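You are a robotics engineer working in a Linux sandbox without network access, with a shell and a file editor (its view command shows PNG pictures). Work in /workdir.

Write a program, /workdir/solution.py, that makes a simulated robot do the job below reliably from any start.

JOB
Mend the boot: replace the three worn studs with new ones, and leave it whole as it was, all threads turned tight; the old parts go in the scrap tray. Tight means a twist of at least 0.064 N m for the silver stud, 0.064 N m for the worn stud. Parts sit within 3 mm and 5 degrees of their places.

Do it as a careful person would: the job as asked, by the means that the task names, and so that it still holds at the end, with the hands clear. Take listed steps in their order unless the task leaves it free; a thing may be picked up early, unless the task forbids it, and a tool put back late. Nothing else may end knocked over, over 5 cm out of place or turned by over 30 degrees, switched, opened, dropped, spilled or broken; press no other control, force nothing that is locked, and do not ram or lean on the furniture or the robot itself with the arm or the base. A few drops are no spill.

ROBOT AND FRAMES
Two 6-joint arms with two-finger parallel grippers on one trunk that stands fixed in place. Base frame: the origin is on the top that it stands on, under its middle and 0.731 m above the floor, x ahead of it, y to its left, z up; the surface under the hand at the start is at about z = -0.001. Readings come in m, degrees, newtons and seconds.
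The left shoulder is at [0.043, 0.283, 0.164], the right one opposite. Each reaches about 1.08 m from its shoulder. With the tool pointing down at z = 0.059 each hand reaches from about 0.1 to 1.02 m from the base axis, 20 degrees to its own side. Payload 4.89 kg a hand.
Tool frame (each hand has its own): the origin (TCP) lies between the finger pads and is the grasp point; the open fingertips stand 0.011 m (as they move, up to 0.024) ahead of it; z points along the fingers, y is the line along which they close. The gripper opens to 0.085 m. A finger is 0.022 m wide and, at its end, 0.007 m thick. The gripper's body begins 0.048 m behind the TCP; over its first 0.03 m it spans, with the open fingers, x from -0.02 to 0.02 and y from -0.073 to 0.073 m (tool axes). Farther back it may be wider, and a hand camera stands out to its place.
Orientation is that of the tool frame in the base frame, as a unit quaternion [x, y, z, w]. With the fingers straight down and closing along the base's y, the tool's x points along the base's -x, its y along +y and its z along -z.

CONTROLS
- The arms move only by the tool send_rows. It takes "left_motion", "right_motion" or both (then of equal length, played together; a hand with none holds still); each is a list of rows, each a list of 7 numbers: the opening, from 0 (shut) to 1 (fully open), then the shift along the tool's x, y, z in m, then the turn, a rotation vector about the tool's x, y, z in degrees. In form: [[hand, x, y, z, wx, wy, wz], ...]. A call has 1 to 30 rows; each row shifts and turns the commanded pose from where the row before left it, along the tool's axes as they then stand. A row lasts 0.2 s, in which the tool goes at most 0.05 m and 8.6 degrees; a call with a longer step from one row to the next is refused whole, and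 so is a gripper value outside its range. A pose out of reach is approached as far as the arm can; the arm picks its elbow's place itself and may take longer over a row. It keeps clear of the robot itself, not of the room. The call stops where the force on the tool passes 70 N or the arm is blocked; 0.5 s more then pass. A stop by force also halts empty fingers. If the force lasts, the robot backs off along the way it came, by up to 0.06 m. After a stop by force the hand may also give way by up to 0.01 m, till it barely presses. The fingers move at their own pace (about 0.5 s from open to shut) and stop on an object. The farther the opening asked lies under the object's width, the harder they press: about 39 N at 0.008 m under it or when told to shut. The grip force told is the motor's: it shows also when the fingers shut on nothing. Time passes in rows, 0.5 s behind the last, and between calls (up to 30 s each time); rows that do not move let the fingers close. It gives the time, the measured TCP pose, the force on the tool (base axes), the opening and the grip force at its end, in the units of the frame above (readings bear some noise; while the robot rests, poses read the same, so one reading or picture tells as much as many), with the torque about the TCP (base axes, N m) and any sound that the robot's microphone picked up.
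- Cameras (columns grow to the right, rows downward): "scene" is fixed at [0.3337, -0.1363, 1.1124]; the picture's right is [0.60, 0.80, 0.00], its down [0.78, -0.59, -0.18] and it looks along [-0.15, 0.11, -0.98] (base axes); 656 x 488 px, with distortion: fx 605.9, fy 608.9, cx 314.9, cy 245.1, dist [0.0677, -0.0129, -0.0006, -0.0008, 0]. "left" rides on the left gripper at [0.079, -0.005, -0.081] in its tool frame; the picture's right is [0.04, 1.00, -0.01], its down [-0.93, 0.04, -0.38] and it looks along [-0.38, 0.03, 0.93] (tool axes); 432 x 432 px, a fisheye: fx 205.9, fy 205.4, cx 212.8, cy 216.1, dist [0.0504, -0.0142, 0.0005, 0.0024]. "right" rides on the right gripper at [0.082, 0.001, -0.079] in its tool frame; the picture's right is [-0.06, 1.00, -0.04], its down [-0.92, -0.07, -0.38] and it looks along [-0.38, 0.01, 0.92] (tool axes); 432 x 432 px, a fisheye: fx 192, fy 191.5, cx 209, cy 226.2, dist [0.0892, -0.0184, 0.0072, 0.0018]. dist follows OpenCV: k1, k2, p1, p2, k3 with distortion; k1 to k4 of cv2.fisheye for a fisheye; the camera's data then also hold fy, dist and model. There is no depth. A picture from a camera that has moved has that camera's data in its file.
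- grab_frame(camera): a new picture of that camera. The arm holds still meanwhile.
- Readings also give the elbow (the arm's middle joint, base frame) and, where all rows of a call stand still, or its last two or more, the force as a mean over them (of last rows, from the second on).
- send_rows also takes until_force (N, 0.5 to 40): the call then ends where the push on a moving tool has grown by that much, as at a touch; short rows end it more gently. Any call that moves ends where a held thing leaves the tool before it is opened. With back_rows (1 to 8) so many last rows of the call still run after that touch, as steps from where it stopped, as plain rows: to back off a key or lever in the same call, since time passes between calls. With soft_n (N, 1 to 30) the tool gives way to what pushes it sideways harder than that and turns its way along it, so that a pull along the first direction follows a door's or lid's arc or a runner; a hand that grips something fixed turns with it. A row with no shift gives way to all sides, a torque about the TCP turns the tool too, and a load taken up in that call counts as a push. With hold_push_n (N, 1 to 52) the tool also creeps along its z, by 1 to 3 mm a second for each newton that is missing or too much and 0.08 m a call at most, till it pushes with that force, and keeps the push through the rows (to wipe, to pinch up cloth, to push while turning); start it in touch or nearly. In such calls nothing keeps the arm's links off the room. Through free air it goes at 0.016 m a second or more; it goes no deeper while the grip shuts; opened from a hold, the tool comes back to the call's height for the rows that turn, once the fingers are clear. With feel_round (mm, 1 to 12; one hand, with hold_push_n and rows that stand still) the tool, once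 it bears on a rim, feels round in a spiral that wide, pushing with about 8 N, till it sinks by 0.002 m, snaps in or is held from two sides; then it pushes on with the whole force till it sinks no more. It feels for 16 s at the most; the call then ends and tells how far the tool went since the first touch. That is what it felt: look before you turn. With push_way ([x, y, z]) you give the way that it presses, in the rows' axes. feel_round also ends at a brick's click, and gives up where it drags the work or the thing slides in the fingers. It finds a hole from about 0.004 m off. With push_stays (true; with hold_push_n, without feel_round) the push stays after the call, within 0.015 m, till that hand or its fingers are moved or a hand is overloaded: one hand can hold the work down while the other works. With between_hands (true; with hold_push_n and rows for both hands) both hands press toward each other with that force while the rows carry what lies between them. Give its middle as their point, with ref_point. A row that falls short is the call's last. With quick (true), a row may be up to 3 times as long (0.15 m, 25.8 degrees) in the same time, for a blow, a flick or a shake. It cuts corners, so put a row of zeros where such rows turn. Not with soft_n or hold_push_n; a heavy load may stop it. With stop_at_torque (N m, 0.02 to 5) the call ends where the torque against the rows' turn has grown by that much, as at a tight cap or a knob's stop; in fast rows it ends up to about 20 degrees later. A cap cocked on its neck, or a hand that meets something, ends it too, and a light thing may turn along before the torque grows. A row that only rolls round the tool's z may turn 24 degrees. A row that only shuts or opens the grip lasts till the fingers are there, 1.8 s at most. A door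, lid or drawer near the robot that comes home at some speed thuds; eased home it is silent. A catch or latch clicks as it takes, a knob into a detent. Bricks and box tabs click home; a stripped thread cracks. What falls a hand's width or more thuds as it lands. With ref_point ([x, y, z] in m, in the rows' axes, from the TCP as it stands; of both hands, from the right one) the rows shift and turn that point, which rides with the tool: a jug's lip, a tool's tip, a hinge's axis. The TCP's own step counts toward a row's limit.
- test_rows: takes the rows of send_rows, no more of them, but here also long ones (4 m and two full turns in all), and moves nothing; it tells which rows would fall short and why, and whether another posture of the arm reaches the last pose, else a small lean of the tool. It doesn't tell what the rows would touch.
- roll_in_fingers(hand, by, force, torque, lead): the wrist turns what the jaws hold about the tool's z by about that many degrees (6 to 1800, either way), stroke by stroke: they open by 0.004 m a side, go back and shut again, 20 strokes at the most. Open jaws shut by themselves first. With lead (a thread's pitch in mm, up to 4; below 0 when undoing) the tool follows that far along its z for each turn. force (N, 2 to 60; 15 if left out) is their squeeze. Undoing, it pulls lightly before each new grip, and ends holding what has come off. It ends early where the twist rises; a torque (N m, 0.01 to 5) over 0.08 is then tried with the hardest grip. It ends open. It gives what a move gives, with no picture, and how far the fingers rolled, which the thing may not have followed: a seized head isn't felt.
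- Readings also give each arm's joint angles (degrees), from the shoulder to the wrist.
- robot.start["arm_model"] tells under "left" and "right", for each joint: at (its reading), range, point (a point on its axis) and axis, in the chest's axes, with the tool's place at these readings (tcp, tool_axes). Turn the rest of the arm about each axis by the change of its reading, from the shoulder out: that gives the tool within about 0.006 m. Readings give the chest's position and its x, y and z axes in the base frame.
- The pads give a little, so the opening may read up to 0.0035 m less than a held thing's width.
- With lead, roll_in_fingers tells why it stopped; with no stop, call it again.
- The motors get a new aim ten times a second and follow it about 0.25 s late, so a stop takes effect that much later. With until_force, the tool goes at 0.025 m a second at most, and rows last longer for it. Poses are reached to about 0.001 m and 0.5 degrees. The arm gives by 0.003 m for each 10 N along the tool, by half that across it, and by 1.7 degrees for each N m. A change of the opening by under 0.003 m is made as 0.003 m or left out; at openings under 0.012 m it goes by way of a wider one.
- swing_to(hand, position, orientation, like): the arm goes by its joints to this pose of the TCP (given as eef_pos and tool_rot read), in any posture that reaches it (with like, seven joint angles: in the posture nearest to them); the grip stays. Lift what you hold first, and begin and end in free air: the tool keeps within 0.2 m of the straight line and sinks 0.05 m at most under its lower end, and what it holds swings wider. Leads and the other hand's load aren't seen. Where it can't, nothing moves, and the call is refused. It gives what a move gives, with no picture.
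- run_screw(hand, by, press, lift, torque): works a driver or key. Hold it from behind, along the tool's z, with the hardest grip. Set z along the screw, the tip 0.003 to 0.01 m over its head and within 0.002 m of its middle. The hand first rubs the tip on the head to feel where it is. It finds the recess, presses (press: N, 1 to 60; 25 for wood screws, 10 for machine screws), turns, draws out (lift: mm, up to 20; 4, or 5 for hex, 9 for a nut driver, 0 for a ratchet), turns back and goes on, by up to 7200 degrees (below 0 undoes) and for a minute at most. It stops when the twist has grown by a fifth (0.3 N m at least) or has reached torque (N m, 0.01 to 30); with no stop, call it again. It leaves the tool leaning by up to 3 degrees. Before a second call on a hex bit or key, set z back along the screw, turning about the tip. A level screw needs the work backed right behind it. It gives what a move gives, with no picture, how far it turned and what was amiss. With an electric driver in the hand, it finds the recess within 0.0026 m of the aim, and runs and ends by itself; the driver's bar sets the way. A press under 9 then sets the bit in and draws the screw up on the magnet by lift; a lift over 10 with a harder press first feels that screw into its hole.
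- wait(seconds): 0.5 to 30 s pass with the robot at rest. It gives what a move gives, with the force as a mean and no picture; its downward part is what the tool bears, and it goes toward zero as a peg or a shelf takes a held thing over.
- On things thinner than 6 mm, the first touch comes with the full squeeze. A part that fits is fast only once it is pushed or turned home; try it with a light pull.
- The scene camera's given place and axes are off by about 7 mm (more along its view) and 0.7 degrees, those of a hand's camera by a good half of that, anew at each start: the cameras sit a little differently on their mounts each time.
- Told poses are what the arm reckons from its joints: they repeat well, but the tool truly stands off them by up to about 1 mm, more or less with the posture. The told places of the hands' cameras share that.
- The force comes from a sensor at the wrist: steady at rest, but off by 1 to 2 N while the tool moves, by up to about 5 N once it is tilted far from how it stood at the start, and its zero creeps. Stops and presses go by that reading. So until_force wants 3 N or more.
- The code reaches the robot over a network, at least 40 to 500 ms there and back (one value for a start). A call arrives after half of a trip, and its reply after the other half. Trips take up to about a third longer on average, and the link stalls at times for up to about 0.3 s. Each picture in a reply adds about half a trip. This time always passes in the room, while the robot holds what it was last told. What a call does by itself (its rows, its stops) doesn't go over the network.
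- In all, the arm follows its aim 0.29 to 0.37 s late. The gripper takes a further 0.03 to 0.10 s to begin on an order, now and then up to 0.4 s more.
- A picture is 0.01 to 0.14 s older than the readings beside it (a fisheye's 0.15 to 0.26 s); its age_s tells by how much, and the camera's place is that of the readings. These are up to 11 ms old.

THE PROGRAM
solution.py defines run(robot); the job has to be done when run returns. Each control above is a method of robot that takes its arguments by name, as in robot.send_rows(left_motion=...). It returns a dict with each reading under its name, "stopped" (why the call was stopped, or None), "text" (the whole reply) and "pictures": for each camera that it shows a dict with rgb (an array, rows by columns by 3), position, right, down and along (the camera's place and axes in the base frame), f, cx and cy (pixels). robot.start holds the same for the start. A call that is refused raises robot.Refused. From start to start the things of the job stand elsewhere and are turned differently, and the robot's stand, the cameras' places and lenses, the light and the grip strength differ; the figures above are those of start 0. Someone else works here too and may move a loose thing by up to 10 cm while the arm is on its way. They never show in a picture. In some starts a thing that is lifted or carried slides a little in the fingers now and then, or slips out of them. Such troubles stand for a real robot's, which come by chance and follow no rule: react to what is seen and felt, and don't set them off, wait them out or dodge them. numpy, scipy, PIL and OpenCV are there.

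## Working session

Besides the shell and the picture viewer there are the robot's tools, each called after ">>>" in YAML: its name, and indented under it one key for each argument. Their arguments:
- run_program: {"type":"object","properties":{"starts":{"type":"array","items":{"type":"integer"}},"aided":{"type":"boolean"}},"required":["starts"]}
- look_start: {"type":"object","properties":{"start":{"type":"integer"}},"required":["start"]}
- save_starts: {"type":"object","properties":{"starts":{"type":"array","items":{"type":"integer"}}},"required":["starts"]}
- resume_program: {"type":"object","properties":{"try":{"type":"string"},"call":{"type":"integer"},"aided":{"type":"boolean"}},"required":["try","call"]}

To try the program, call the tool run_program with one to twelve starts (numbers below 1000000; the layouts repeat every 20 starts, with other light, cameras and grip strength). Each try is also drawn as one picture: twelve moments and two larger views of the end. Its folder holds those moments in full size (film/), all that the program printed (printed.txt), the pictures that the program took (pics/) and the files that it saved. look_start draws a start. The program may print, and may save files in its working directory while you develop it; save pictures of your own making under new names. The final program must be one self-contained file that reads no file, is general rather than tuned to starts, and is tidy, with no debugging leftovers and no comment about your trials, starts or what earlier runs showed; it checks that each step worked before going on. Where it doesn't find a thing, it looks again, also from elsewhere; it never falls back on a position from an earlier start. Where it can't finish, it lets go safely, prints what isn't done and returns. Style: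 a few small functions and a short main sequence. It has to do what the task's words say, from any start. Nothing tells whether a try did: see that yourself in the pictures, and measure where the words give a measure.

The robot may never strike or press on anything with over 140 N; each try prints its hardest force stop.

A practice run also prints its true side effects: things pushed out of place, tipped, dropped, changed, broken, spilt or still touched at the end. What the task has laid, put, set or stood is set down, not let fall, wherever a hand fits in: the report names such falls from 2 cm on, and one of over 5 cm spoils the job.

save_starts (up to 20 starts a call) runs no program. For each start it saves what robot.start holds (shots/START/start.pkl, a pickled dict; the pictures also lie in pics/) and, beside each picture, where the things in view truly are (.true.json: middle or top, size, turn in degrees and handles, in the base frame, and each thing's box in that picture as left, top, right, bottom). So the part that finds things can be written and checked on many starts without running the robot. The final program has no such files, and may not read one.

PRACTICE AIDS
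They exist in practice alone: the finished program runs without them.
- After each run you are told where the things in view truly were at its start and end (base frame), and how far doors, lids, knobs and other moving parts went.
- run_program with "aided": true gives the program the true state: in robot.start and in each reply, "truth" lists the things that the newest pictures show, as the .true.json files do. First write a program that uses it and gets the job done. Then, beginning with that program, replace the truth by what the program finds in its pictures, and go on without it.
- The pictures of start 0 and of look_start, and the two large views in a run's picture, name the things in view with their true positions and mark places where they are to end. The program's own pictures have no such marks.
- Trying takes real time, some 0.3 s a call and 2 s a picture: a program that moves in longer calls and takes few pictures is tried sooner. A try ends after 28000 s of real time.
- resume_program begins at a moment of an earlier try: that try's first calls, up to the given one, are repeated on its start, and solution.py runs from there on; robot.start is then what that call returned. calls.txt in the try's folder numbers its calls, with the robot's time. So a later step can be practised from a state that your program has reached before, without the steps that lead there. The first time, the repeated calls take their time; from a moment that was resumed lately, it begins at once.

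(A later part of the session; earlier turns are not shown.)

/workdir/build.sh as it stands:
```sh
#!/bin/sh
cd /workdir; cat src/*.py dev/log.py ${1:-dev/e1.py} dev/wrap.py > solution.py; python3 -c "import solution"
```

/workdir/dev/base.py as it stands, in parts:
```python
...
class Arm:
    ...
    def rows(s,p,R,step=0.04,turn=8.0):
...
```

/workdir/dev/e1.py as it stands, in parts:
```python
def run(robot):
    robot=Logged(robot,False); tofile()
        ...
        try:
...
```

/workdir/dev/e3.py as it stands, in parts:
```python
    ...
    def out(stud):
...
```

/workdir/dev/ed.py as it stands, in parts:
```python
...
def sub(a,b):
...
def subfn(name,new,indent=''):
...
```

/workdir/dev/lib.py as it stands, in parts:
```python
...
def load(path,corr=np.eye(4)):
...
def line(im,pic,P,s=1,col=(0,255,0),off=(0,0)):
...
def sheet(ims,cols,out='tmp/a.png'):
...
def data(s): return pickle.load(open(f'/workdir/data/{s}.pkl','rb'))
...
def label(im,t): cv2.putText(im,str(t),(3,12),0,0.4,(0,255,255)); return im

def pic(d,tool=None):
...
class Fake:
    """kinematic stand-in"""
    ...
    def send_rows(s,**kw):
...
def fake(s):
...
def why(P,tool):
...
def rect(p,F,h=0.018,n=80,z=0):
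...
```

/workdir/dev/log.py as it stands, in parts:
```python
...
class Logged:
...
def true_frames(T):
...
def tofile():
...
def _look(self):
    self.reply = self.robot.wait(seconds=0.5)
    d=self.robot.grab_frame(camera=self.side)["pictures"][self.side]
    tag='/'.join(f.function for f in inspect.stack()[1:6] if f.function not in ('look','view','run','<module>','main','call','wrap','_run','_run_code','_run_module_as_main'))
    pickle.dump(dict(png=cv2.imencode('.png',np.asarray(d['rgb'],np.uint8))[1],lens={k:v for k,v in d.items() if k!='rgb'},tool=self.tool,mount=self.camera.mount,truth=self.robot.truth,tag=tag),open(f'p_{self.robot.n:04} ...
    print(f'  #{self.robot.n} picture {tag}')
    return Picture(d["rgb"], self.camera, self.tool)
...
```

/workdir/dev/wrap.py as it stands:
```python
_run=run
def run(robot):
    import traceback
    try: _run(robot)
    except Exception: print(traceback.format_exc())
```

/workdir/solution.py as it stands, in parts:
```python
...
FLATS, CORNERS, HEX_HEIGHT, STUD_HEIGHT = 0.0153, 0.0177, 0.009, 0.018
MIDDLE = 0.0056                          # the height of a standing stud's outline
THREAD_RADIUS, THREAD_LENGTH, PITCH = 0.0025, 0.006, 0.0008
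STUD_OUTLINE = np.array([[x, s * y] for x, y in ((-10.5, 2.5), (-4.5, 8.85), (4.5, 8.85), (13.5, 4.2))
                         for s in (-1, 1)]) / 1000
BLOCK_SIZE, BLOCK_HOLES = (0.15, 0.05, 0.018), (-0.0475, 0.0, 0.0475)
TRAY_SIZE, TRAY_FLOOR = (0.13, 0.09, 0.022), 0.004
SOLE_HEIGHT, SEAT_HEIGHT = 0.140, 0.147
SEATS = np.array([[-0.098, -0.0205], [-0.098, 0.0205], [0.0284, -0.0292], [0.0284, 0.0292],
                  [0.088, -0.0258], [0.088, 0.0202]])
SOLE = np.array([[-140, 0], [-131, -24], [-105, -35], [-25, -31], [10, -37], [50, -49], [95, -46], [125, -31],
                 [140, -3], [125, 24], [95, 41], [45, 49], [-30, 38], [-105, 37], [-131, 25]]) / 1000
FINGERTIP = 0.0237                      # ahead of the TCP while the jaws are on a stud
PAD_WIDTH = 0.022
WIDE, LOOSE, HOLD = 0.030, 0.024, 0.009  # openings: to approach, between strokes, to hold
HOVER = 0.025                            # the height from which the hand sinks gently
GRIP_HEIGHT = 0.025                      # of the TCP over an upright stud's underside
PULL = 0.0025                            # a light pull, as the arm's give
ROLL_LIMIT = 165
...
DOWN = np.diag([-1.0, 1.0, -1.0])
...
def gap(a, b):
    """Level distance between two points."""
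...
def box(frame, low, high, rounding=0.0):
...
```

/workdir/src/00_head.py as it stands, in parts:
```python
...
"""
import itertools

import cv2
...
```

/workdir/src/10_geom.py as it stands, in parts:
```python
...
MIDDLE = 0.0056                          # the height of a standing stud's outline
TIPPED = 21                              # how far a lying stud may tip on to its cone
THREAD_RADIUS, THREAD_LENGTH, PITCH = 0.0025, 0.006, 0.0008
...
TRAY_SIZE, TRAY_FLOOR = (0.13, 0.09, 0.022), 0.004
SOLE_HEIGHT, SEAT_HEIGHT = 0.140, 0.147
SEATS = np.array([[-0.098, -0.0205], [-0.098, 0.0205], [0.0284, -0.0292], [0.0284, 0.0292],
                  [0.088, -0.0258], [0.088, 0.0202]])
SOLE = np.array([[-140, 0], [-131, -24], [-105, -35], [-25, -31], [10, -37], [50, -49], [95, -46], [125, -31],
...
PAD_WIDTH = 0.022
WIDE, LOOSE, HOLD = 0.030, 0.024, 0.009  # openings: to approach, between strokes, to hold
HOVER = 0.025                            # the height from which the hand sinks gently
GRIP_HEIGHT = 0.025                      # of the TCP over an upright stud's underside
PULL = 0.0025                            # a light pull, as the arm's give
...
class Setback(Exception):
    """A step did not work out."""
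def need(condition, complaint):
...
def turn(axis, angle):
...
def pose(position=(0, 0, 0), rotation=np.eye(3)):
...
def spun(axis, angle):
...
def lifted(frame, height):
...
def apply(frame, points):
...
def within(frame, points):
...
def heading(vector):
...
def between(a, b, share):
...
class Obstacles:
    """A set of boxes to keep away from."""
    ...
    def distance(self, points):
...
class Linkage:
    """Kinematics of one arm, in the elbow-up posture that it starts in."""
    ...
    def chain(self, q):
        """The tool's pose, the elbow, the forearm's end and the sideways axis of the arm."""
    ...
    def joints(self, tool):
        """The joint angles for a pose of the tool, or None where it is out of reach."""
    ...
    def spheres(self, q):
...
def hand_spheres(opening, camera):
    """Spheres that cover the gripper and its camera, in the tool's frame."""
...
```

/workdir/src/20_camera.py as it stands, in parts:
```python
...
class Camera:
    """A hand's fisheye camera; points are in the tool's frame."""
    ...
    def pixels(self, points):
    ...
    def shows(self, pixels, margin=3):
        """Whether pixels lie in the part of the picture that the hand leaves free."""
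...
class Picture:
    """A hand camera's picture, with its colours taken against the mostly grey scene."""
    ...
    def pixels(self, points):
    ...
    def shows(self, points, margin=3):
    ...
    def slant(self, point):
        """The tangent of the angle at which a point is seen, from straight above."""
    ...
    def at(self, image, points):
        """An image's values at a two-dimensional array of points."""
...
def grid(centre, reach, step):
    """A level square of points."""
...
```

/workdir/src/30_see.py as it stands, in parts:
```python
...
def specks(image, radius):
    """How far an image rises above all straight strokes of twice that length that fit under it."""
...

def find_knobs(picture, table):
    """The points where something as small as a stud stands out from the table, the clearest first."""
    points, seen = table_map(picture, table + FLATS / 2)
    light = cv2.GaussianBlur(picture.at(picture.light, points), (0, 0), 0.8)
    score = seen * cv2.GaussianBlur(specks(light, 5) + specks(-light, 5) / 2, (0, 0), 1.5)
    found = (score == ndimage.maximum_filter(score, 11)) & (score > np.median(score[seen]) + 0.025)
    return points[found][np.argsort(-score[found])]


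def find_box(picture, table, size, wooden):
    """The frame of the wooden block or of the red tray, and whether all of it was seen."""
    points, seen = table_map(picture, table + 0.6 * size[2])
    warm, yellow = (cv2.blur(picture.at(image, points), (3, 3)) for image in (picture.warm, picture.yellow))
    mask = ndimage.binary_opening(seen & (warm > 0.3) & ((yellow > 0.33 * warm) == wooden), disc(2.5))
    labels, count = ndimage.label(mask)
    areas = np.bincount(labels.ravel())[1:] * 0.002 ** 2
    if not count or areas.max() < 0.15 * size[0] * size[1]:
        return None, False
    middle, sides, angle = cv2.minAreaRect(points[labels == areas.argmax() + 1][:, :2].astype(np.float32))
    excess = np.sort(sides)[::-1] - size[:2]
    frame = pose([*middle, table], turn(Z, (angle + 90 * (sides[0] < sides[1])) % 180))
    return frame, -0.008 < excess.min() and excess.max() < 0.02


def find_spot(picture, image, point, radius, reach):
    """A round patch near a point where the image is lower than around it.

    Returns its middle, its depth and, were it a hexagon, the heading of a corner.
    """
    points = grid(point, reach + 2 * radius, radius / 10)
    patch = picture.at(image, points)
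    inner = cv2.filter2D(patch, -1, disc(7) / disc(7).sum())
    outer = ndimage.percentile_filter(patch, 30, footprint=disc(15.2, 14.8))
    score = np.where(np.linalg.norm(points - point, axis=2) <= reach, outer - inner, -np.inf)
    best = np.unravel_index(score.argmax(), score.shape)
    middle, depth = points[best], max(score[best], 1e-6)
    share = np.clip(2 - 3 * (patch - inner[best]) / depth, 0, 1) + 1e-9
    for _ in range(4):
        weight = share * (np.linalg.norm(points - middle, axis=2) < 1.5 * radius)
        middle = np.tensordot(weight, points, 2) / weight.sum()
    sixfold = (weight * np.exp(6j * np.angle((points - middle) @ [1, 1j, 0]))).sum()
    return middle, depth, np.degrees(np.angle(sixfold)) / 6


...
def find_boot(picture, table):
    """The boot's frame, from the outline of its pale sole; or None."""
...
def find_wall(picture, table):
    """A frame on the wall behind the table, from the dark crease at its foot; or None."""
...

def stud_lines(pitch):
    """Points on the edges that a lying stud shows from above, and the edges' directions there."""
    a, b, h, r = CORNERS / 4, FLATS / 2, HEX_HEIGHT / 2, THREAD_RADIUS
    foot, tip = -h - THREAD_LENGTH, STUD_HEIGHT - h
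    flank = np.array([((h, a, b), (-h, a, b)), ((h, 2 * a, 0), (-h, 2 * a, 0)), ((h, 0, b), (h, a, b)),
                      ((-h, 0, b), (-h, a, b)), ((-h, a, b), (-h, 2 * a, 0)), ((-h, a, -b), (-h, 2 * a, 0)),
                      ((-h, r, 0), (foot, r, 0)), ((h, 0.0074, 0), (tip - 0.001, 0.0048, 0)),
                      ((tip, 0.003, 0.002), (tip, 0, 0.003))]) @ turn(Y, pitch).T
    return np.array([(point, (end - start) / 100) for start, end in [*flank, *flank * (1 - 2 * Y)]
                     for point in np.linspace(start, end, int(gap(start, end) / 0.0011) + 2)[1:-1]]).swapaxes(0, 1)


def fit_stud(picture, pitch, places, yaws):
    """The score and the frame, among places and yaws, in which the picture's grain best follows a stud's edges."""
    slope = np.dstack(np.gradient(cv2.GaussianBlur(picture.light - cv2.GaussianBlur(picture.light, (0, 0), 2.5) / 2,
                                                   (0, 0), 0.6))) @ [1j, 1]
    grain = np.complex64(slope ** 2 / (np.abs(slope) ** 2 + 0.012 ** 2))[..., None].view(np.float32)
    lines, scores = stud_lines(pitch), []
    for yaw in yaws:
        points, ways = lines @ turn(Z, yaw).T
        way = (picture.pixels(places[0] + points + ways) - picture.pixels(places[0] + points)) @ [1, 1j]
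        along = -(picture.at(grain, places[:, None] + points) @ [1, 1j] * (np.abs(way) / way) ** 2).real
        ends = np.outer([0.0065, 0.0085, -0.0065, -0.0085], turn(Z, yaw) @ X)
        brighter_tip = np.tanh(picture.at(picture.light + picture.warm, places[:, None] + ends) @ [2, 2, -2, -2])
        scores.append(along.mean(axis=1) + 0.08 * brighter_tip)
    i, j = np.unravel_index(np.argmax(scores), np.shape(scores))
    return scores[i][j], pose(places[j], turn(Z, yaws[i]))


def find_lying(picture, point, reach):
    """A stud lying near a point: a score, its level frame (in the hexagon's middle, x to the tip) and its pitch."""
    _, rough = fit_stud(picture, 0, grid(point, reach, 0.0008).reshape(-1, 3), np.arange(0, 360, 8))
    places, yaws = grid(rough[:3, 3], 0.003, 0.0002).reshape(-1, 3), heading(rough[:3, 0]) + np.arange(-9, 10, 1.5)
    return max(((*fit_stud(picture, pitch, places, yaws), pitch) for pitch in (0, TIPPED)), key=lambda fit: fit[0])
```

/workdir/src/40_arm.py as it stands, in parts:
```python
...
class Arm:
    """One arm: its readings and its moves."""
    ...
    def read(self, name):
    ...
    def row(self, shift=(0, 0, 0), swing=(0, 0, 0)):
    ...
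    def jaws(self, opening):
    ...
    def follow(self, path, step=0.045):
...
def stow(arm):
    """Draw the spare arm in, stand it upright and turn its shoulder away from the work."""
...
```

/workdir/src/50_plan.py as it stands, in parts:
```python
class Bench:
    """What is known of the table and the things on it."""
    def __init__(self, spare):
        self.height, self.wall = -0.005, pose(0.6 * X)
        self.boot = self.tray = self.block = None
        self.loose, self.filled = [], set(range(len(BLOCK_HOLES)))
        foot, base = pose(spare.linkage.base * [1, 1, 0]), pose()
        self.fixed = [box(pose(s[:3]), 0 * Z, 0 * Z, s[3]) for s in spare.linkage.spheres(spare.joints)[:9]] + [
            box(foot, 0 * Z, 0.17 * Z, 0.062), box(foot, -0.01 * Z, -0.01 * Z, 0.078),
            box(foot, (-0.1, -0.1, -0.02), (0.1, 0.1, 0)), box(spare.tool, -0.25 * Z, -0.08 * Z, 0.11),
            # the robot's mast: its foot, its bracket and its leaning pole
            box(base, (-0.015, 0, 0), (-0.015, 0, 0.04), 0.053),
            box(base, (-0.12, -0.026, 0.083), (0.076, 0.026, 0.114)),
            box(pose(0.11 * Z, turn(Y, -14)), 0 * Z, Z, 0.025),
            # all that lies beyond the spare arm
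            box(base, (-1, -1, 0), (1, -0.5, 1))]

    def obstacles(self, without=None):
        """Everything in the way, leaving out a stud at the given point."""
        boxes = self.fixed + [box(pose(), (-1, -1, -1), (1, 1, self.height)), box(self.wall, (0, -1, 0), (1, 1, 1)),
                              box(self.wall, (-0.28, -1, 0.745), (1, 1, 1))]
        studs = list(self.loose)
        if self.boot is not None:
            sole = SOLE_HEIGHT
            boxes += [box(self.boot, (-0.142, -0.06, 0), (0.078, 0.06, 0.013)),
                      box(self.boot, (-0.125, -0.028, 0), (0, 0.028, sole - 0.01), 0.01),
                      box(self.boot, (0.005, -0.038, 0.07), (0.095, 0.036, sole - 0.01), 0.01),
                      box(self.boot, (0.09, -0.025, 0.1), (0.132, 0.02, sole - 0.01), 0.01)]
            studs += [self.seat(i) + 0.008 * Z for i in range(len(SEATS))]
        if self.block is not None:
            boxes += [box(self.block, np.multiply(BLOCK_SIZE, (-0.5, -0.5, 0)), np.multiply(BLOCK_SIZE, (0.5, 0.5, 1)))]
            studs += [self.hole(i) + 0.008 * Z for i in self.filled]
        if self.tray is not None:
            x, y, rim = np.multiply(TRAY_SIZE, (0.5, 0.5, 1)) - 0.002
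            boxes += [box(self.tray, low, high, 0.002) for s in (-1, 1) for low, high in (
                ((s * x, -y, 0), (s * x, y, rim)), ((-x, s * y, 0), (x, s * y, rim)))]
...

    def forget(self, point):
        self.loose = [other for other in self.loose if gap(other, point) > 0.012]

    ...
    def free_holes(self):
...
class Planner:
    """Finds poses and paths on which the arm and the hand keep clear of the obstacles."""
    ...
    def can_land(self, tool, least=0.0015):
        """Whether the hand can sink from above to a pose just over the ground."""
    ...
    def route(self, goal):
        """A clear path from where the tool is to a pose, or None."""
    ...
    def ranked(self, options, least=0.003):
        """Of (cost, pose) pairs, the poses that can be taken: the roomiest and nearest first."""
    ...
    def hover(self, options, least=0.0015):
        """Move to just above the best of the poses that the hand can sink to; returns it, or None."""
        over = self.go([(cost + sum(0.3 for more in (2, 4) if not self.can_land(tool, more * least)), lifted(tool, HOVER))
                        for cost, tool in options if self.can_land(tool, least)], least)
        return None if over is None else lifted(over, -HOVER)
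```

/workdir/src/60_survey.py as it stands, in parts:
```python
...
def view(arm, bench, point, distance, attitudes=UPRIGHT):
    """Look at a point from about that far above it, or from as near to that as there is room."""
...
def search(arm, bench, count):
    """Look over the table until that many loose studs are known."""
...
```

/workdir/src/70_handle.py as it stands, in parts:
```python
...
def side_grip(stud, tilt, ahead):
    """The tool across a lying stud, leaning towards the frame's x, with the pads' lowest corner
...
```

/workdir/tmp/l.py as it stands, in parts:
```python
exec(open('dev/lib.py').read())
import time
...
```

View /workdir/tmp/a.png

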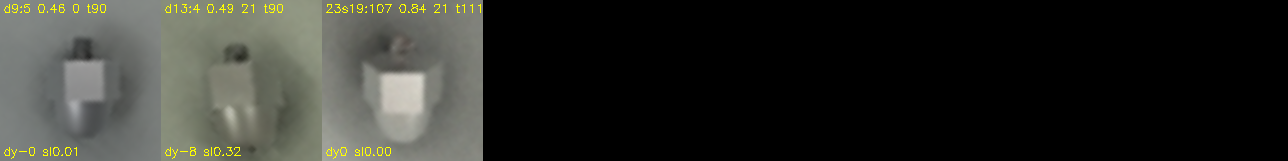

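```bash
cd /workdir && cat > tmp/u.py <<'E'
exec(open('dev/lib.py').read())
a,b,studs=fake(18); F=pose([0.2059,-0.3132,-0.0002],turn(Z,157)); g=F@side_grip(pose(),30,0.0115); g[:3,3]=[0.193,-0.3081,0.0295]
b.loose=[]; b.height=-0.1; b.block=None; b.tray=None; b.boot=None
P=Planner(a,b,LOOSE); print(why(P,g),a.linkage.joints(g))
q=a.linkage.joints(g); S=np.vstack([np.c_[apply(g,P.hand[:,:3]),P.hand[:,3]],a.linkage.spheres(q)])
for k,bx in enumerate(b.fixed):
    d=Obstacles([bx]).distance(S[:,:3])-S[:,3]; print(k,d.argmin()-len(P.hand),d.min().round(3),end=' | ')
def hexlines():
    C=[turn(Z,y)@X*CORNERS/2+HEX_HEIGHT*Z for y in range(0,361,60)]
    return np.array([(p,(e-s)/100) for s,e in zip(C,C[1:]) for p in np.linspace(s,e,10)[1:-1]]).swapaxes(0,1)
def fit(picture,lines,places,yaws):
    slope = np.dstack(np.gradient(cv2.GaussianBlur(picture.light - cv2.GaussianBlur(picture.light, (0, 0), 2.5) / 2,(0, 0), 0.6))) @ [1j, 1]
    grain = np.complex64(slope ** 2 / (np.abs(slope) ** 2 + 0.012 ** 2))[..., None].view(np.float32); scores=[]
    for yaw in yaws:
        points, ways = lines @ turn(Z, yaw).T
        way = (picture.pixels(places[0] + points + ways) - picture.pixels(places[0] + points)) @ [1, 1j]
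        scores.append(-(picture.at(grain, places[:, None] + points) @ [1, 1j] * (np.abs(way) / way) ** 2).real.mean(1))
    i, j = np.unravel_index(np.argmax(scores), np.shape(scores))
    return scores[i][j], pose(places[j], turn(Z, yaws[i]))
R={}; ims=[]
for s in range(20):
  for tag,d,tool,T in data(s)['pics'][1:]:
    p=pic(d,tool)
    for t in T:
        if t['name'].endswith('stud') and t['tilt']==0 and p.slant(t['centre'])<0.2 and p.eye[2]-t['centre'][2]<0.18 and p.shows(np.array(t['centre']),15):
            c=np.array(t['centre'])-0.006*Z; sc,F=fit(p,hexlines(),grid(c,0.006,0.0003).reshape(-1,3),np.arange(0,60,2))
            k=t['name']+(' boot' if c[2]>0.1 else ' block'); e=(heading(F[:3,0])-t['yaw'])%60-30; R.setdefault(k,[]).append((sc,e))
            if k=='silver stud boot' or abs(e)>6: ims.append(label(rect(p,F,z=0.009),f'{s} {sc:.2f} {e:.0f}'))
for k,v in R.items(): v=np.array(v); print(k,len(v),np.percentile(v[:,0],[0,10,50]),np.percentile(abs(v[:,1]),[50,90,100]))
sheet(ims[:30],10)
E
python3 tmp/u.py
```

```text
25mm hand[ 0.   -0.02  0.01] vs [0.1  0.1  0.01] [ 76.839   42.7126  90.6953 152.2203 113.8085  49.8387]
0 21 0.102 | 1 21 0.09 | 2 21 0.109 | 3 -6 0.15 | 4 -6 0.208 | 5 -6 0.276 | 6 -6 0.253 | 7 -6 0.278 | 8 -6 0.32 | 9 -14 0.028 | 10 -15 0.051 | 11 -22 0.025 | 12 5 0.262 | 13 19 0.125 | 14 19 0.098 | 15 5 0.032 | 16 -14 0.136 | silver stud block 3 [0.76   0.7649 0.7842] [1.  2.6 3. ]Traceback (most recent call last):
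  File "/workdir/tmp/u.py", line 30, in <module>
    sheet(ims[:30],10)
    ~~~~~^^^^^^^^^^^^^
  File "<string>", line 23, in sheet
ValueError: max() iterable argument is empty
```

View /workdir/tmp/a.png

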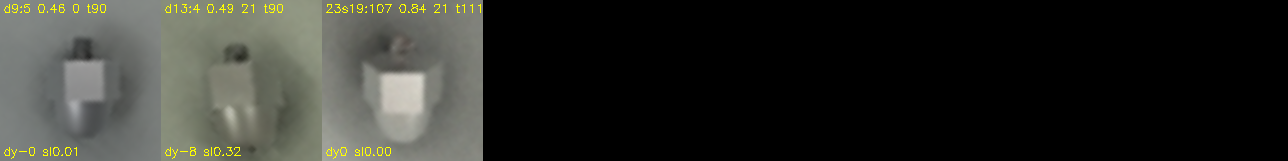

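```bash
cd /workdir && cat > dev/e2.py <<'E'
def run(robot):
    robot=Logged(robot,False)
    r=Arm(robot,'right'); a=Arm(robot,'left')
    a.jaws(LOOSE); a.follow([pose([0.4,max(a.tool[1,3],0.1),0.33],DOWN)])
    stow(r); a.follow([pose([0.35,-0.1,0.3],DOWN)]); b=Bench(r); rng=np.random.default_rng(0); H=hand_spheres(LOOSE,a.camera.mount); out=[]; t0=time.time()
    Os=[Obstacles([bx]) for bx in b.fixed]
    while len(out)<400:
        g=pose([rng.uniform(0.03,0.3),rng.uniform(-0.4,0.25),0.004],turn(Z,rng.uniform(0,360)))@side_grip(pose(),rng.choice([0,15,30,30,60]),0.01)
        q=a.linkage.joints(g)
        if q is None or abs(q[4]-90)>65 or not -25<q[3]<165: continue
        S=np.vstack([np.c_[apply(g,H[:,:3]),H[:,3]],a.linkage.spheres(q)]); D=np.array([O.distance(S[:,:3])-S[:,3] for O in Os])
        if not -0.005<D.min()<0.05: continue
        up=lifted(g,0.2); qu=a.linkage.joints(up)
        if qu is None: continue
        path=[a.linkage.chain(x)[0] for x in np.linspace(a.joints,qu,5)[1:]]+[g]; rows=[]; here=a.aim
        for T in path:
            m=np.linalg.inv(here)@T; rows.append(a.row(m[:3,3],Rotation.from_matrix(m[:3,:3]).as_rotvec(degrees=True))); here=T
        rep=robot.r.test_rows(left_motion=rows); out.append((g,q,D,rep['text']))
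        if len(out)<4: print({k:v for k,v in rep.items() if k!='truth'})
    pickle.dump(out,open('t.pkl','wb')); print(time.time()-t0, robot.wait(seconds=0.5)['clock'])
E
./build.sh dev/e2.py
```

```text
(no output)
```

>>> run_program:
  starts: [18]
  aided: true

```text
start 18: the program ran to its end; ended at 110 s after 408 calls; force stops 0; side effects: none; picture: runs/024_start18/film.png
truly, at the start (base frame, m): silver stud middle [0.204, -0.312, 0.0], turned 155.0 degrees; silver stud middle [0.308, 0.192, 0.145], turned -98.0 degrees; silver stud middle [0.241, 0.074, 0.145], turned -98.0 degrees; silver stud middle [0.186, -0.158, 0.016], turned -171.0 degrees; silver stud middle [0.133, 0.029, 0.0], turned 178.0 degrees; silver stud middle [0.281, 0.008, 0.145], turned -98.0 degrees; worn stud middle [0.268, 0.198, 0.145], turned -98.0 degrees; worn stud middle [0.299, 0.066, 0.145], turned -98.0 degrees; worn stud middle [0.236, 0.014, 0.145], turned -98.0 degrees; scrap tray top [0.326, -0.139, -0.004], turned -103.0 degrees
truly, at the end (base frame, m): silver stud middle [0.204, -0.312, 0.0], turned 155.0 degrees; silver stud middle [0.241, 0.074, 0.145], turned -98.0 degrees; silver stud middle [0.186, -0.158, 0.016], turned -171.0 degrees; silver stud middle [0.133, 0.029, 0.0], turned 178.0 degrees; worn stud middle [0.299, 0.066, 0.145], turned -98.0 degrees; scrap tray top [0.326, -0.139, -0.004], turned -103.0 degrees; scrap tray middle [0.326, -0.139, 0.003], turned -103.0 degrees; rugby boot middle [0.274, 0.098, 0.066], turned -98.0 degrees; stud block middle [0.186, -0.158, 0.001], turned -61.0 degrees
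{'stopped': None, 'text': 'every row is in reach', 'every row is in reach': '', 'pictures': {}}
{'stopped': None, 'text': 'every row is in reach', 'every row is in reach': '', 'pictures': {}}
{'stopped': None, 'text': 'every row is in reach', 'every row is in reach': '', 'pictures': {}}
77.09036326408386 110.3
```

```bash
cd /workdir && cat > tmp/t.py <<'E'
exec(open('dev/lib.py').read())
import re,collections
O=pickle.load(open('runs/024_start18/t.pkl','rb'))
print(collections.Counter(re.sub(r'[\d.]+','N',o[3]) for o in O).most_common(6))
names=['tip']*6+['fing']*8+['link']*6+['body']*5+['plug']*4+['cam']+['upper']*6+['elbow']+['fore']*8+['w1']*4+['w2']*3
ob=['sp']*9+['col','foot','plate','sphand','mfoot','brack','pole','side']
R=collections.defaultdict(lambda:([],[]))
for g,q,D,t in O:
    D=D.copy(); D[11]=1; D[16]=1
    i,j=np.unravel_index(D.argmin(),D.shape); bad='row 5' in t
    m=re.search(r'row 5:[^)]*short by ([\d.]+)',t)
    R[ob[i],names[j]][bad].append(round(D.min()*1000))
for k,(ok,bad) in sorted(R.items()): print(k,'ok',sorted(ok)[:12],'bad',sorted(bad)[::-1][:12])
E
python3 tmp/t.py
```

```text
[('every row is in reach', 350), ('left hand would fall short: row N (row N: the arm would meet the other arm; short by N m and N degrees; no clear posture reaches the last pose from here; it does with the tool turned by [-N, -N, -N] degrees about the base axes)', 7), ("left hand would fall short: row N (row N: the arm would meet the robot's body; short by N m and N degrees; no clear posture reaches the last pose from here; it does with the tool turned by [-N, -N, N] degrees about the base axes)", 7), ('left hand would fall short: row N (row N: the arm would meet the other arm; short by N m and N degrees; no clear posture reaches the last pose from here; it does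 with the tool turned by [-N, -N, N] degrees about the base axes)', 7), ('left hand would fall short: row N (row N: the arm would meet the other arm; short by N m and N degrees; no clear posture reaches the last pose from here; it does with the tool turned by [-N, N, N] degrees about the base axes)', 5), ("left hand would fall short: row N (row N: the arm would meet the robot's body; short by N m and N degrees; another posture of the arm reaches the last pose)", 5)]
('brack', 'body') ok [-5, -4, -3, -2, -2, -1, 0, 3, 4, 13, 19] bad []
('brack', 'cam') ok [-5, -4, -3, -2, -1, 0, 0, 1, 3, 7, 8, 8] bad [41]
('brack', 'link') ok [-5, -5, -4, -3, -3, -3, -2, 0, 3, 9, 9, 10] bad []
('brack', 'plug') ok [1, 1, 5, 6, 7, 11, 13, 15, 15, 17, 19, 19] bad []
('brack', 'w2') ok [4, 9, 11, 29, 33, 39] bad []
('col', 'body') ok [] bad [-5]
('col', 'cam') ok [14, 17, 18, 19, 21, 22, 30, 34, 37, 47, 56] bad [0, -5]
('col', 'link') ok [29, 29, 30, 34, 36, 36, 38, 39, 40, 42, 48, 49] bad [28, 27, 26, 26, 25, 25, 23, 17, 17, 15, 14, 13]
('col', 'plug') ok [18, 23, 24, 24, 27, 30, 44, 45, 46, 58, 58, 66] bad [8, -1]
('col', 'w2') ok [27, 36, 40, 44] bad [7, -1, -1]
('foot', 'fing') ok [32, 41, 46, 72] bad [30, 27, 18]
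('foot', 'link') ok [59, 60, 64] bad []
('foot', 'tip') ok [2, 27, 33, 35, 39, 42, 47, 64, 72, 74, 81, 83] bad [21, 19, 15]
('mfoot', 'cam') ok [6, 20, 27, 40, 42] bad []
('mfoot', 'link') ok [20] bad []
('mfoot', 'tip') ok [21, 25, 29, 47] bad [14, -1]
('pole', 'fore') ok [-3, 31] bad []
('pole', 'upper') ok [-3, 0, 5, 7, 8, 8, 11, 16, 21, 22, 23, 24] bad [14, 4, -1]
('pole', 'w1') ok [1] bad []
('pole', 'w2') ok [-3, -2, -2, 1, 1, 2, 4, 4, 6, 7, 10, 10] bad []
('sp', 'body') ok [47] bad []
('sp', 'cam') ok [25] bad [-1]
('sp', 'w2') ok [26, 31, 48] bad [7]
```

```bash
cd /workdir && cat > tmp/t.py <<'E'
exec(open('dev/lib.py').read())
import re,collections
for s in range(20):
    D=data(s); L=Linkage(D['start'],'right'); z0,boot,tray,st,ly=true_frames(D['start']['truth']); print(s,L.base.round(3),[((np.array(t['centre'])-L.base)[:2]*1000).round() for t in ly if gap(t['centre'],L.base)<0.16],end='; ')
print()
O=pickle.load(open('runs/024_start18/t.pkl','rb')); base=Linkage(data(18)['start'],'right').base
im=np.full((700,700,3),255,np.uint8); px=lambda p:(int(200+(p[0]-base[0])*2000),int(350-(p[1]-base[1])*2000))
cv2.circle(im,px(base),156,(0,0,0)); cv2.rectangle(im,px(base-0.1),px(base+0.1),(0,0,0))
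for g,q,D,t in O:
    m=re.search(r'row 5: the arm would meet (.*?); short by ([\d.]+)',t)
    col=(0,170,0) if not m else (0,0,255) if 'body' in m[1] else (255,0,0)
    cv2.line(im,px(apply(g,[0,-0.019,0.02])),px(apply(g,[0,0.019,0.02])),col,2 if m else 1); cv2.line(im,px(apply(g,[0,0,0.02])),px(apply(g,[0,0,-0.01])),col,1)
    if m: cv2.putText(im,'%.0f'%(float(m[2])*1000),px(apply(g,[0,0,0.02])),0,0.4,(0,0,0))
cv2.imwrite('tmp/a.png',im)
E
python3 tmp/t.py
```

```text
0 [ 0.06  -0.42   0.164] []; 1 [ 0.06  -0.42   0.164] [array([116.,  81.])]; 2 [ 0.06  -0.42   0.164] []; 3 [ 0.06  -0.42   0.164] []; 4 [ 0.06  -0.42   0.164] [array([105.,  73.])]; 5 [ 0.06  -0.42   0.164] [array([120.,  92.])]; 6 [ 0.06  -0.42   0.164] []; 7 [ 0.06  -0.42   0.164] []; 8 [ 0.06  -0.42   0.164] []; 9 [ 0.06  -0.42   0.164] []; 10 [ 0.06  -0.42   0.164] []; 11 [ 0.06  -0.42   0.164] []; 12 [ 0.06  -0.42   0.164] []; 13 [ 0.06  -0.42   0.164] []; 14 [ 0.06  -0.42   0.164] []; 15 [ 0.06  -0.42   0.164] []; 16 [ 0.06  -0.42   0.164] []; 17 [ 0.06  -0.42   0.164] [array([124.,  98.])]; 18 [ 0.06  -0.42   0.164] []; 19 [ 0.06  -0.42   0.164] []; 
```

View /workdir/tmp/a.png

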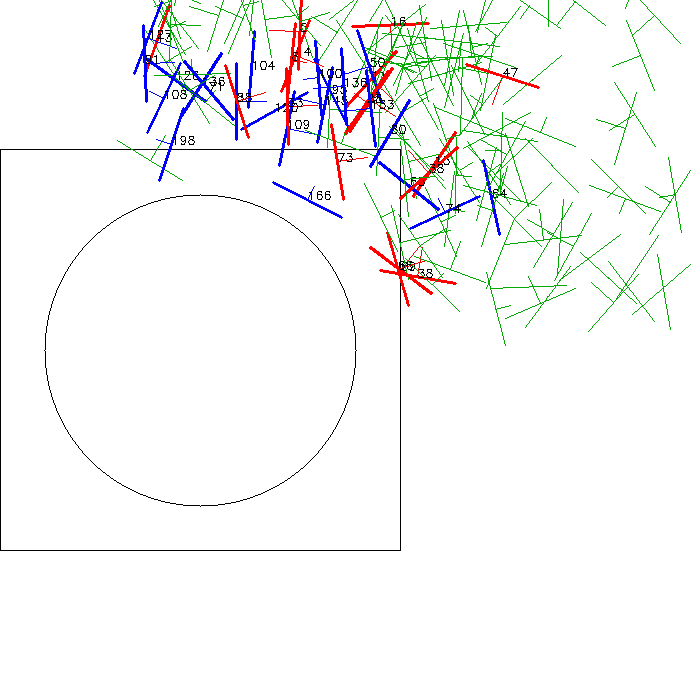

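```bash
cd /workdir && python3 - <<'E'
exec(open('dev/ed.py').read())
# ---- seeing
subfn('stud_lines','')
subfn('fit_stud','')
subfn('find_lying','''
def fit_lines(picture, lines, places, yaws):
    """The score and the level frame, among places and yaws, in which the picture's grain best follows some lines."""
    detail = cv2.GaussianBlur(picture.light, (0, 0), 0.6) - cv2.GaussianBlur(picture.light, (0, 0), 2.6) / 2
    slope = np.dstack(np.gradient(detail)) @ [1j, 1]
    grain = np.complex64(slope ** 2 / (np.abs(slope) ** 2 + 0.012 ** 2))[..., None].view(np.float32)
    samples = np.array([(point, point + (end - start) / 100) for start, end in lines
                        for point in np.linspace(start, end, int(gap(start, end) / 0.0011) + 2)[1:-1]])
    places, scores = places.reshape(-1, 3), []
    for yaw in yaws:
        points = samples @ turn(Z, yaw).T
        way = np.diff(picture.pixels(places.mean(axis=0) + points), axis=1)[:, 0] @ [1, 1j]
        across = picture.at(grain, places[:, None] + points[:, 0]) @ [1, 1j] * (np.abs(way) / way) ** 2
        scores.append(-across.real.mean(axis=1))
    i, j = np.unravel_index(np.argmax(scores), np.shape(scores))
    return scores[i][j], pose(places[j], turn(Z, yaws[i]))


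def find_upright(picture, point, reach):
    """An upright stud's hexagon near a point: a score and its frame, x to a corner."""
    corners = [turn(Z, yaw) @ X * CORNERS / 2 for yaw in range(0, 361, 60)]
    lines = list(zip(corners, corners[1:]))
    _, rough = fit_lines(picture, lines, grid(point, reach, 0.0006), range(0, 60, 6))
    return fit_lines(picture, lines, grid(rough[:3, 3], 0.0006, 0.0001), heading(rough[:3, 0]) + np.arange(-5, 6))


def find_lying(picture, point, reach):
    """A stud lying near a point: a score, its level frame (in the hexagon's middle, x to the tip) and its pitch."""
    a, b, h, r = CORNERS / 4, FLATS / 2, HEX_HEIGHT / 2, THREAD_RADIUS
    foot, tip = -h - THREAD_LENGTH, STUD_HEIGHT - h
    flank = np.array([((h, a, b), (-h, a, b)), ((h, 2 * a, 0), (-h, 2 * a, 0)), ((h, 0, b), (h, a, b)),
                      ((-h, 0, b), (-h, a, b)), ((-h, a, b), (-h, 2 * a, 0)), ((-h, a, -b), (-h, 2 * a, 0)),
                      ((-h, r, 0), (foot, r, 0)), ((h, 0.0074, 0), (tip - 0.001, 0.0048, 0)),
                      ((tip, 0.003, 0.002), (tip, 0, 0.003))])
    lines, fits = np.vstack([flank, flank * (1 - 2 * Y)]), []
    _, rough = fit_lines(picture, lines, grid(point, reach, 0.0008), range(0, 360, 8))
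    for flip, pitch in itertools.product((0, 180), (0, TIPPED)):
        score, frame = fit_lines(picture, lines @ turn(Y, pitch).T, grid(rough[:3, 3], 0.0045, 0.00025),
                                 heading(rough[:3, 0]) + flip + np.arange(-9, 10, 1.5))
        ends = picture.at(picture.light + picture.warm, apply(frame, np.outer([6.5, 8.5, -6.5, -8.5], X / 1000))[None])
        fits.append((score + 0.08 * np.tanh(ends[0] @ [2, 2, -2, -2]), frame, pitch))  # the thread is the dark end
    return max(fits, key=lambda fit: fit[0])


def is_brown(picture, point):
    """Whether a stud at a point has the colour of the worn ones."""
    return np.percentile(picture.at(picture.warm - picture.light, grid(point, 0.004, 0.001)), 10) > 0.6
''')
subfn('find_knobs','''
def find_knobs(picture, ground):
    """(score, point) of all that is as small as a stud and stands out from a level ground."""
    points = grid(np.array([*picture.eye[:2], ground + FLATS / 2]), picture.eye[2] - ground, 0.002)
    light, seen = cv2.GaussianBlur(picture.at(picture.light, points), (0, 0), 0.8), picture.shows(points)
    score = seen * cv2.GaussianBlur(specks(light, 5) + specks(-light, 5) / 2, (0, 0), 1.5)
    found = (score == ndimage.maximum_filter(score, 11)) & (score > np.median(score[seen]) + 0.025)
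    return list(zip(score[found], points[found]))
''')
sub("import itertools\n","import collections\nimport itertools\n")
sub("GRIP_HEIGHT = 0.025 ","GRIP_HEIGHT = 0.0255")
sub("0.030, 0.024, 0.009","0.030, 0.024, 0.012")
E
cat > src/40_arm.py <<'E'
# ---------------------------------------------------------------- moving

def row_move(row):
    return pose(row[1:4], Rotation.from_rotvec(row[4:], degrees=True).as_matrix())


def row_count(a, b):
    """How many rows it takes from one pose to another at full speed."""
    angle = np.degrees(np.arccos(np.clip((np.trace(a[:3, :3].T @ b[:3, :3]) - 1) / 2, -1, 1)))
    return max(np.linalg.norm(b[:3, 3] - a[:3, 3]) / 0.045, angle / 8)


class Arm:
    """One arm: its readings and its moves."""

    def __init__(self, robot, side):
        self.robot, self.side, self.reply = robot, side, robot.start
        self.linkage = Linkage(robot.start, side)
        self.aim, self.opening, self.unloaded = self.tool, min(self.width, 0.085), 0.0
        self.camera = Camera(robot.start["pictures"][side], self.tool)

    def read(self, name):
        return np.array(self.reply[f"{self.side}_{name}"])

    @property
    def tool(self):
        return pose(self.read("eef_pos"), Rotation.from_quat(self.read("tool_rot")).as_matrix())

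    @property
    def joints(self):
        return self.read("joint angles")[[0, 1, 3, 4, 5, 6]]

    @property
    def width(self):
        return float(self.read("gripper_width"))

    @property
    def force(self):
        return self.read("mean force" if f"{self.side}_mean force" in self.reply else "ft_force")

    @property
    def roll(self):
        """The wrist's angle, growing as a stud is screwed in."""
        return self.linkage.sign * self.joints[5]

    @property
    def twisting(self):
        """The torque against screwing in."""
        return self.read("wrist_torque")[2]

    @property
    def holding(self):
        return self.read("finger_force") > 4 and self.width > self.opening + 0.0015

    def row(self, shift=(0, 0, 0), swing=(0, 0, 0)):
        return [round(self.opening / 0.085, 4), *map(float, shift), *map(float, swing)]

    def row_between(self, start, goal):
        """The row from one pose to another, in the steps of 0.1 mm that the controls take."""
        move = np.linalg.inv(start) @ goal
        return self.row(np.round(move[:3, 3], 4), np.round(Rotation.from_matrix(move[:3, :3]).as_rotvec(degrees=True), 2))

    def rest(self, count=2):
        return [self.row()] * count

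    def jaws(self, opening):
        self.opening = opening
        return [self.row()]

    def twist(self, angle, advance=0.0, pace=23.5):
        """Rows that roll the tool about its axis."""
        count = max(1, int(np.ceil(abs(angle) / pace)))
        steps = np.diff(np.round(np.linspace(0, advance, count + 1), 4))
        return [self.row((0, 0, step), (0, 0, angle / count)) for step in steps]

    def rows_through(self, path, speed=1.0):
        rows, here = [], self.aim
        for start, goal in zip([here] + path, path):
            count = int(np.ceil(row_count(start, goal) / speed + 1e-6))
            for i in range(count):
                rows.append(self.row_between(here, between(start, goal, (i + 1) / count)))
                here = here @ row_move(rows[-1])
        return rows

    def send(self, rows, **options):
        """Play the rows and keep track of the pose that they command; returns why they were stopped, or None."""
        for first in range(0, len(rows), 30):
            self.reply = self.robot.send_rows(**{f"{self.side}_motion": rows[first:first + 30]}, **options)
            stop = self.reply["stopped"] or ("out of reach" if "out of reach" in self.reply["text"] else None)
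            for row in rows[first:first + 30]:
                self.aim = self.aim @ row_move(row)
            if stop or "hold_push_n" in options or gap(self.aim[:3, 3], self.tool[:3, 3]) > 0.003:
                self.aim = self.tool
            if stop:
                return stop
        return None

    def can_follow(self, path):
        """Whether the controls, which keep the robot off itself, would take a path."""
        path = path[::len(path) // 28 + 1] + path[-1:]
        rows = [self.row_between(start, goal) for start, goal in zip([self.aim] + path, path)]
        return "short" not in self.robot.test_rows(**{f"{self.side}_motion": rows})["text"]

    def follow(self, path, speed=1.0):
        stop = self.send(self.rows_through(path, min(speed, 0.5) if self.holding else speed))
        need(not stop, stop)

    def rise(self):
        self.follow([lifted(self.aim, HOVER)], 0.2)

    def lower(self, goal, beyond=0.0):
        """Sink to a pose, or beyond it; returns how far above it something was met, or None."""
        self.unloaded = self.force[2]
        heights = [*np.arange(self.aim[2, 3] - goal[2, 3], 0.004, -0.004), *np.arange(0.003, -beyond, -0.001), -beyond]
        stop = self.send(self.rows_through([lifted(goal, height) for height in heights]), until_force=3.5)
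        need(not stop or not ("left the tool" in stop or "out of reach" in stop), stop)
        return self.tool[2, 3] - goal[2, 3] if stop else None

    def sweep(self, start, goal):
        """Poses, each within a row of the last, along a straight line in joint space."""
        count = int(np.abs(goal - start).max() / 0.8) + 2
        fine = [self.linkage.chain(q)[0] for q in np.linspace(start, goal, count)]
        path = [fine[0]]
        for this, following in zip(fine[1:], fine[2:]):
            if row_count(path[-1], following) > 0.97:
                path.append(this)
        return path[1:] + [fine[-1]]

    def look(self):
        self.reply = self.robot.wait(seconds=0.5)
        return Picture(self.robot.grab_frame(camera=self.side)["pictures"][self.side]["rgb"], self.camera, self.tool)


def stow(arm):
    """Draw the spare arm in, stand it upright and turn its shoulder away from the work."""
    for q in ([0, -20, 105, 85, 90, 0], [0, -42, 105, 63, 90, 0], [0, -10, 18, 8, 90, 90],
              [40, 0, 18, 18, 90, 90], [90, 0, 18, 18, 90, 90]):
        arm.follow(arm.sweep(arm.joints, np.array(q, float)))
    need(np.abs(arm.joints - q).max() < 5, "the spare arm did not reach its place")


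E
python3 - <<'E'
exec(open('dev/ed.py').read())
sub('''        self.loose, self.filled = [], set(range(len(BLOCK_HOLES)))
''','''        self.seats = ["unseen"] * len(SEATS)        # then "worn", "empty", "fitted" or "tight"
        self.filled = set(range(len(BLOCK_HOLES)))  # the holes of the block that hold a stud
        self.loose, self.scrapped = [], []          # where studs lie about, and where worn ones lie in the tray
''')
sub("box(foot, 0 * Z, 0.17 * Z, 0.062)","box(foot, 0 * Z, 0.17 * Z, 0.066)")
sub("box(foot, (-0.1, -0.1, -0.02), (0.1, 0.1, 0)), box(spare","box(spare")
sub("studs = list(self.loose)","studs = self.loose + self.scrapped")
sub("box(self.boot, (-0.142, -0.06, 0), (0.078, 0.06, 0.013))","box(self.boot, *STAND)")
sub("SOLE_HEIGHT, SEAT_HEIGHT = 0.140, 0.147\n","SOLE_HEIGHT, SEAT_HEIGHT = 0.140, 0.147\nSTAND = (-0.142, -0.06, 0), (0.078, 0.06, 0.013)\n")
sub('''    def forget(self, point):''','''    def grounds(self):
        """The heights of all that a stud can lie on."""
        return self.height + np.array([0, TRAY_FLOOR, STAND[1][2], BLOCK_SIZE[2], SOLE_HEIGHT])

    def ground(self, point):
        """The height of what lies under a point."""
        local = within(self.boot, point)[:2]
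        over = [True, self.in_tray(point), np.all((local > STAND[0][:2]) & (local < STAND[1][:2])),
                np.all(2 * np.abs(within(self.block, point)[:2]) < BLOCK_SIZE[:2]),
                point[2] > 0.1 and cv2.pointPolygonTest(np.float32(SOLE), tuple(local), False) > 0]
        return self.grounds()[over].max()

    def in_tray(self, point):
        return np.all(2 * np.abs(within(self.tray, point)[:2]) < TRAY_SIZE[:2])

    def missing(self):
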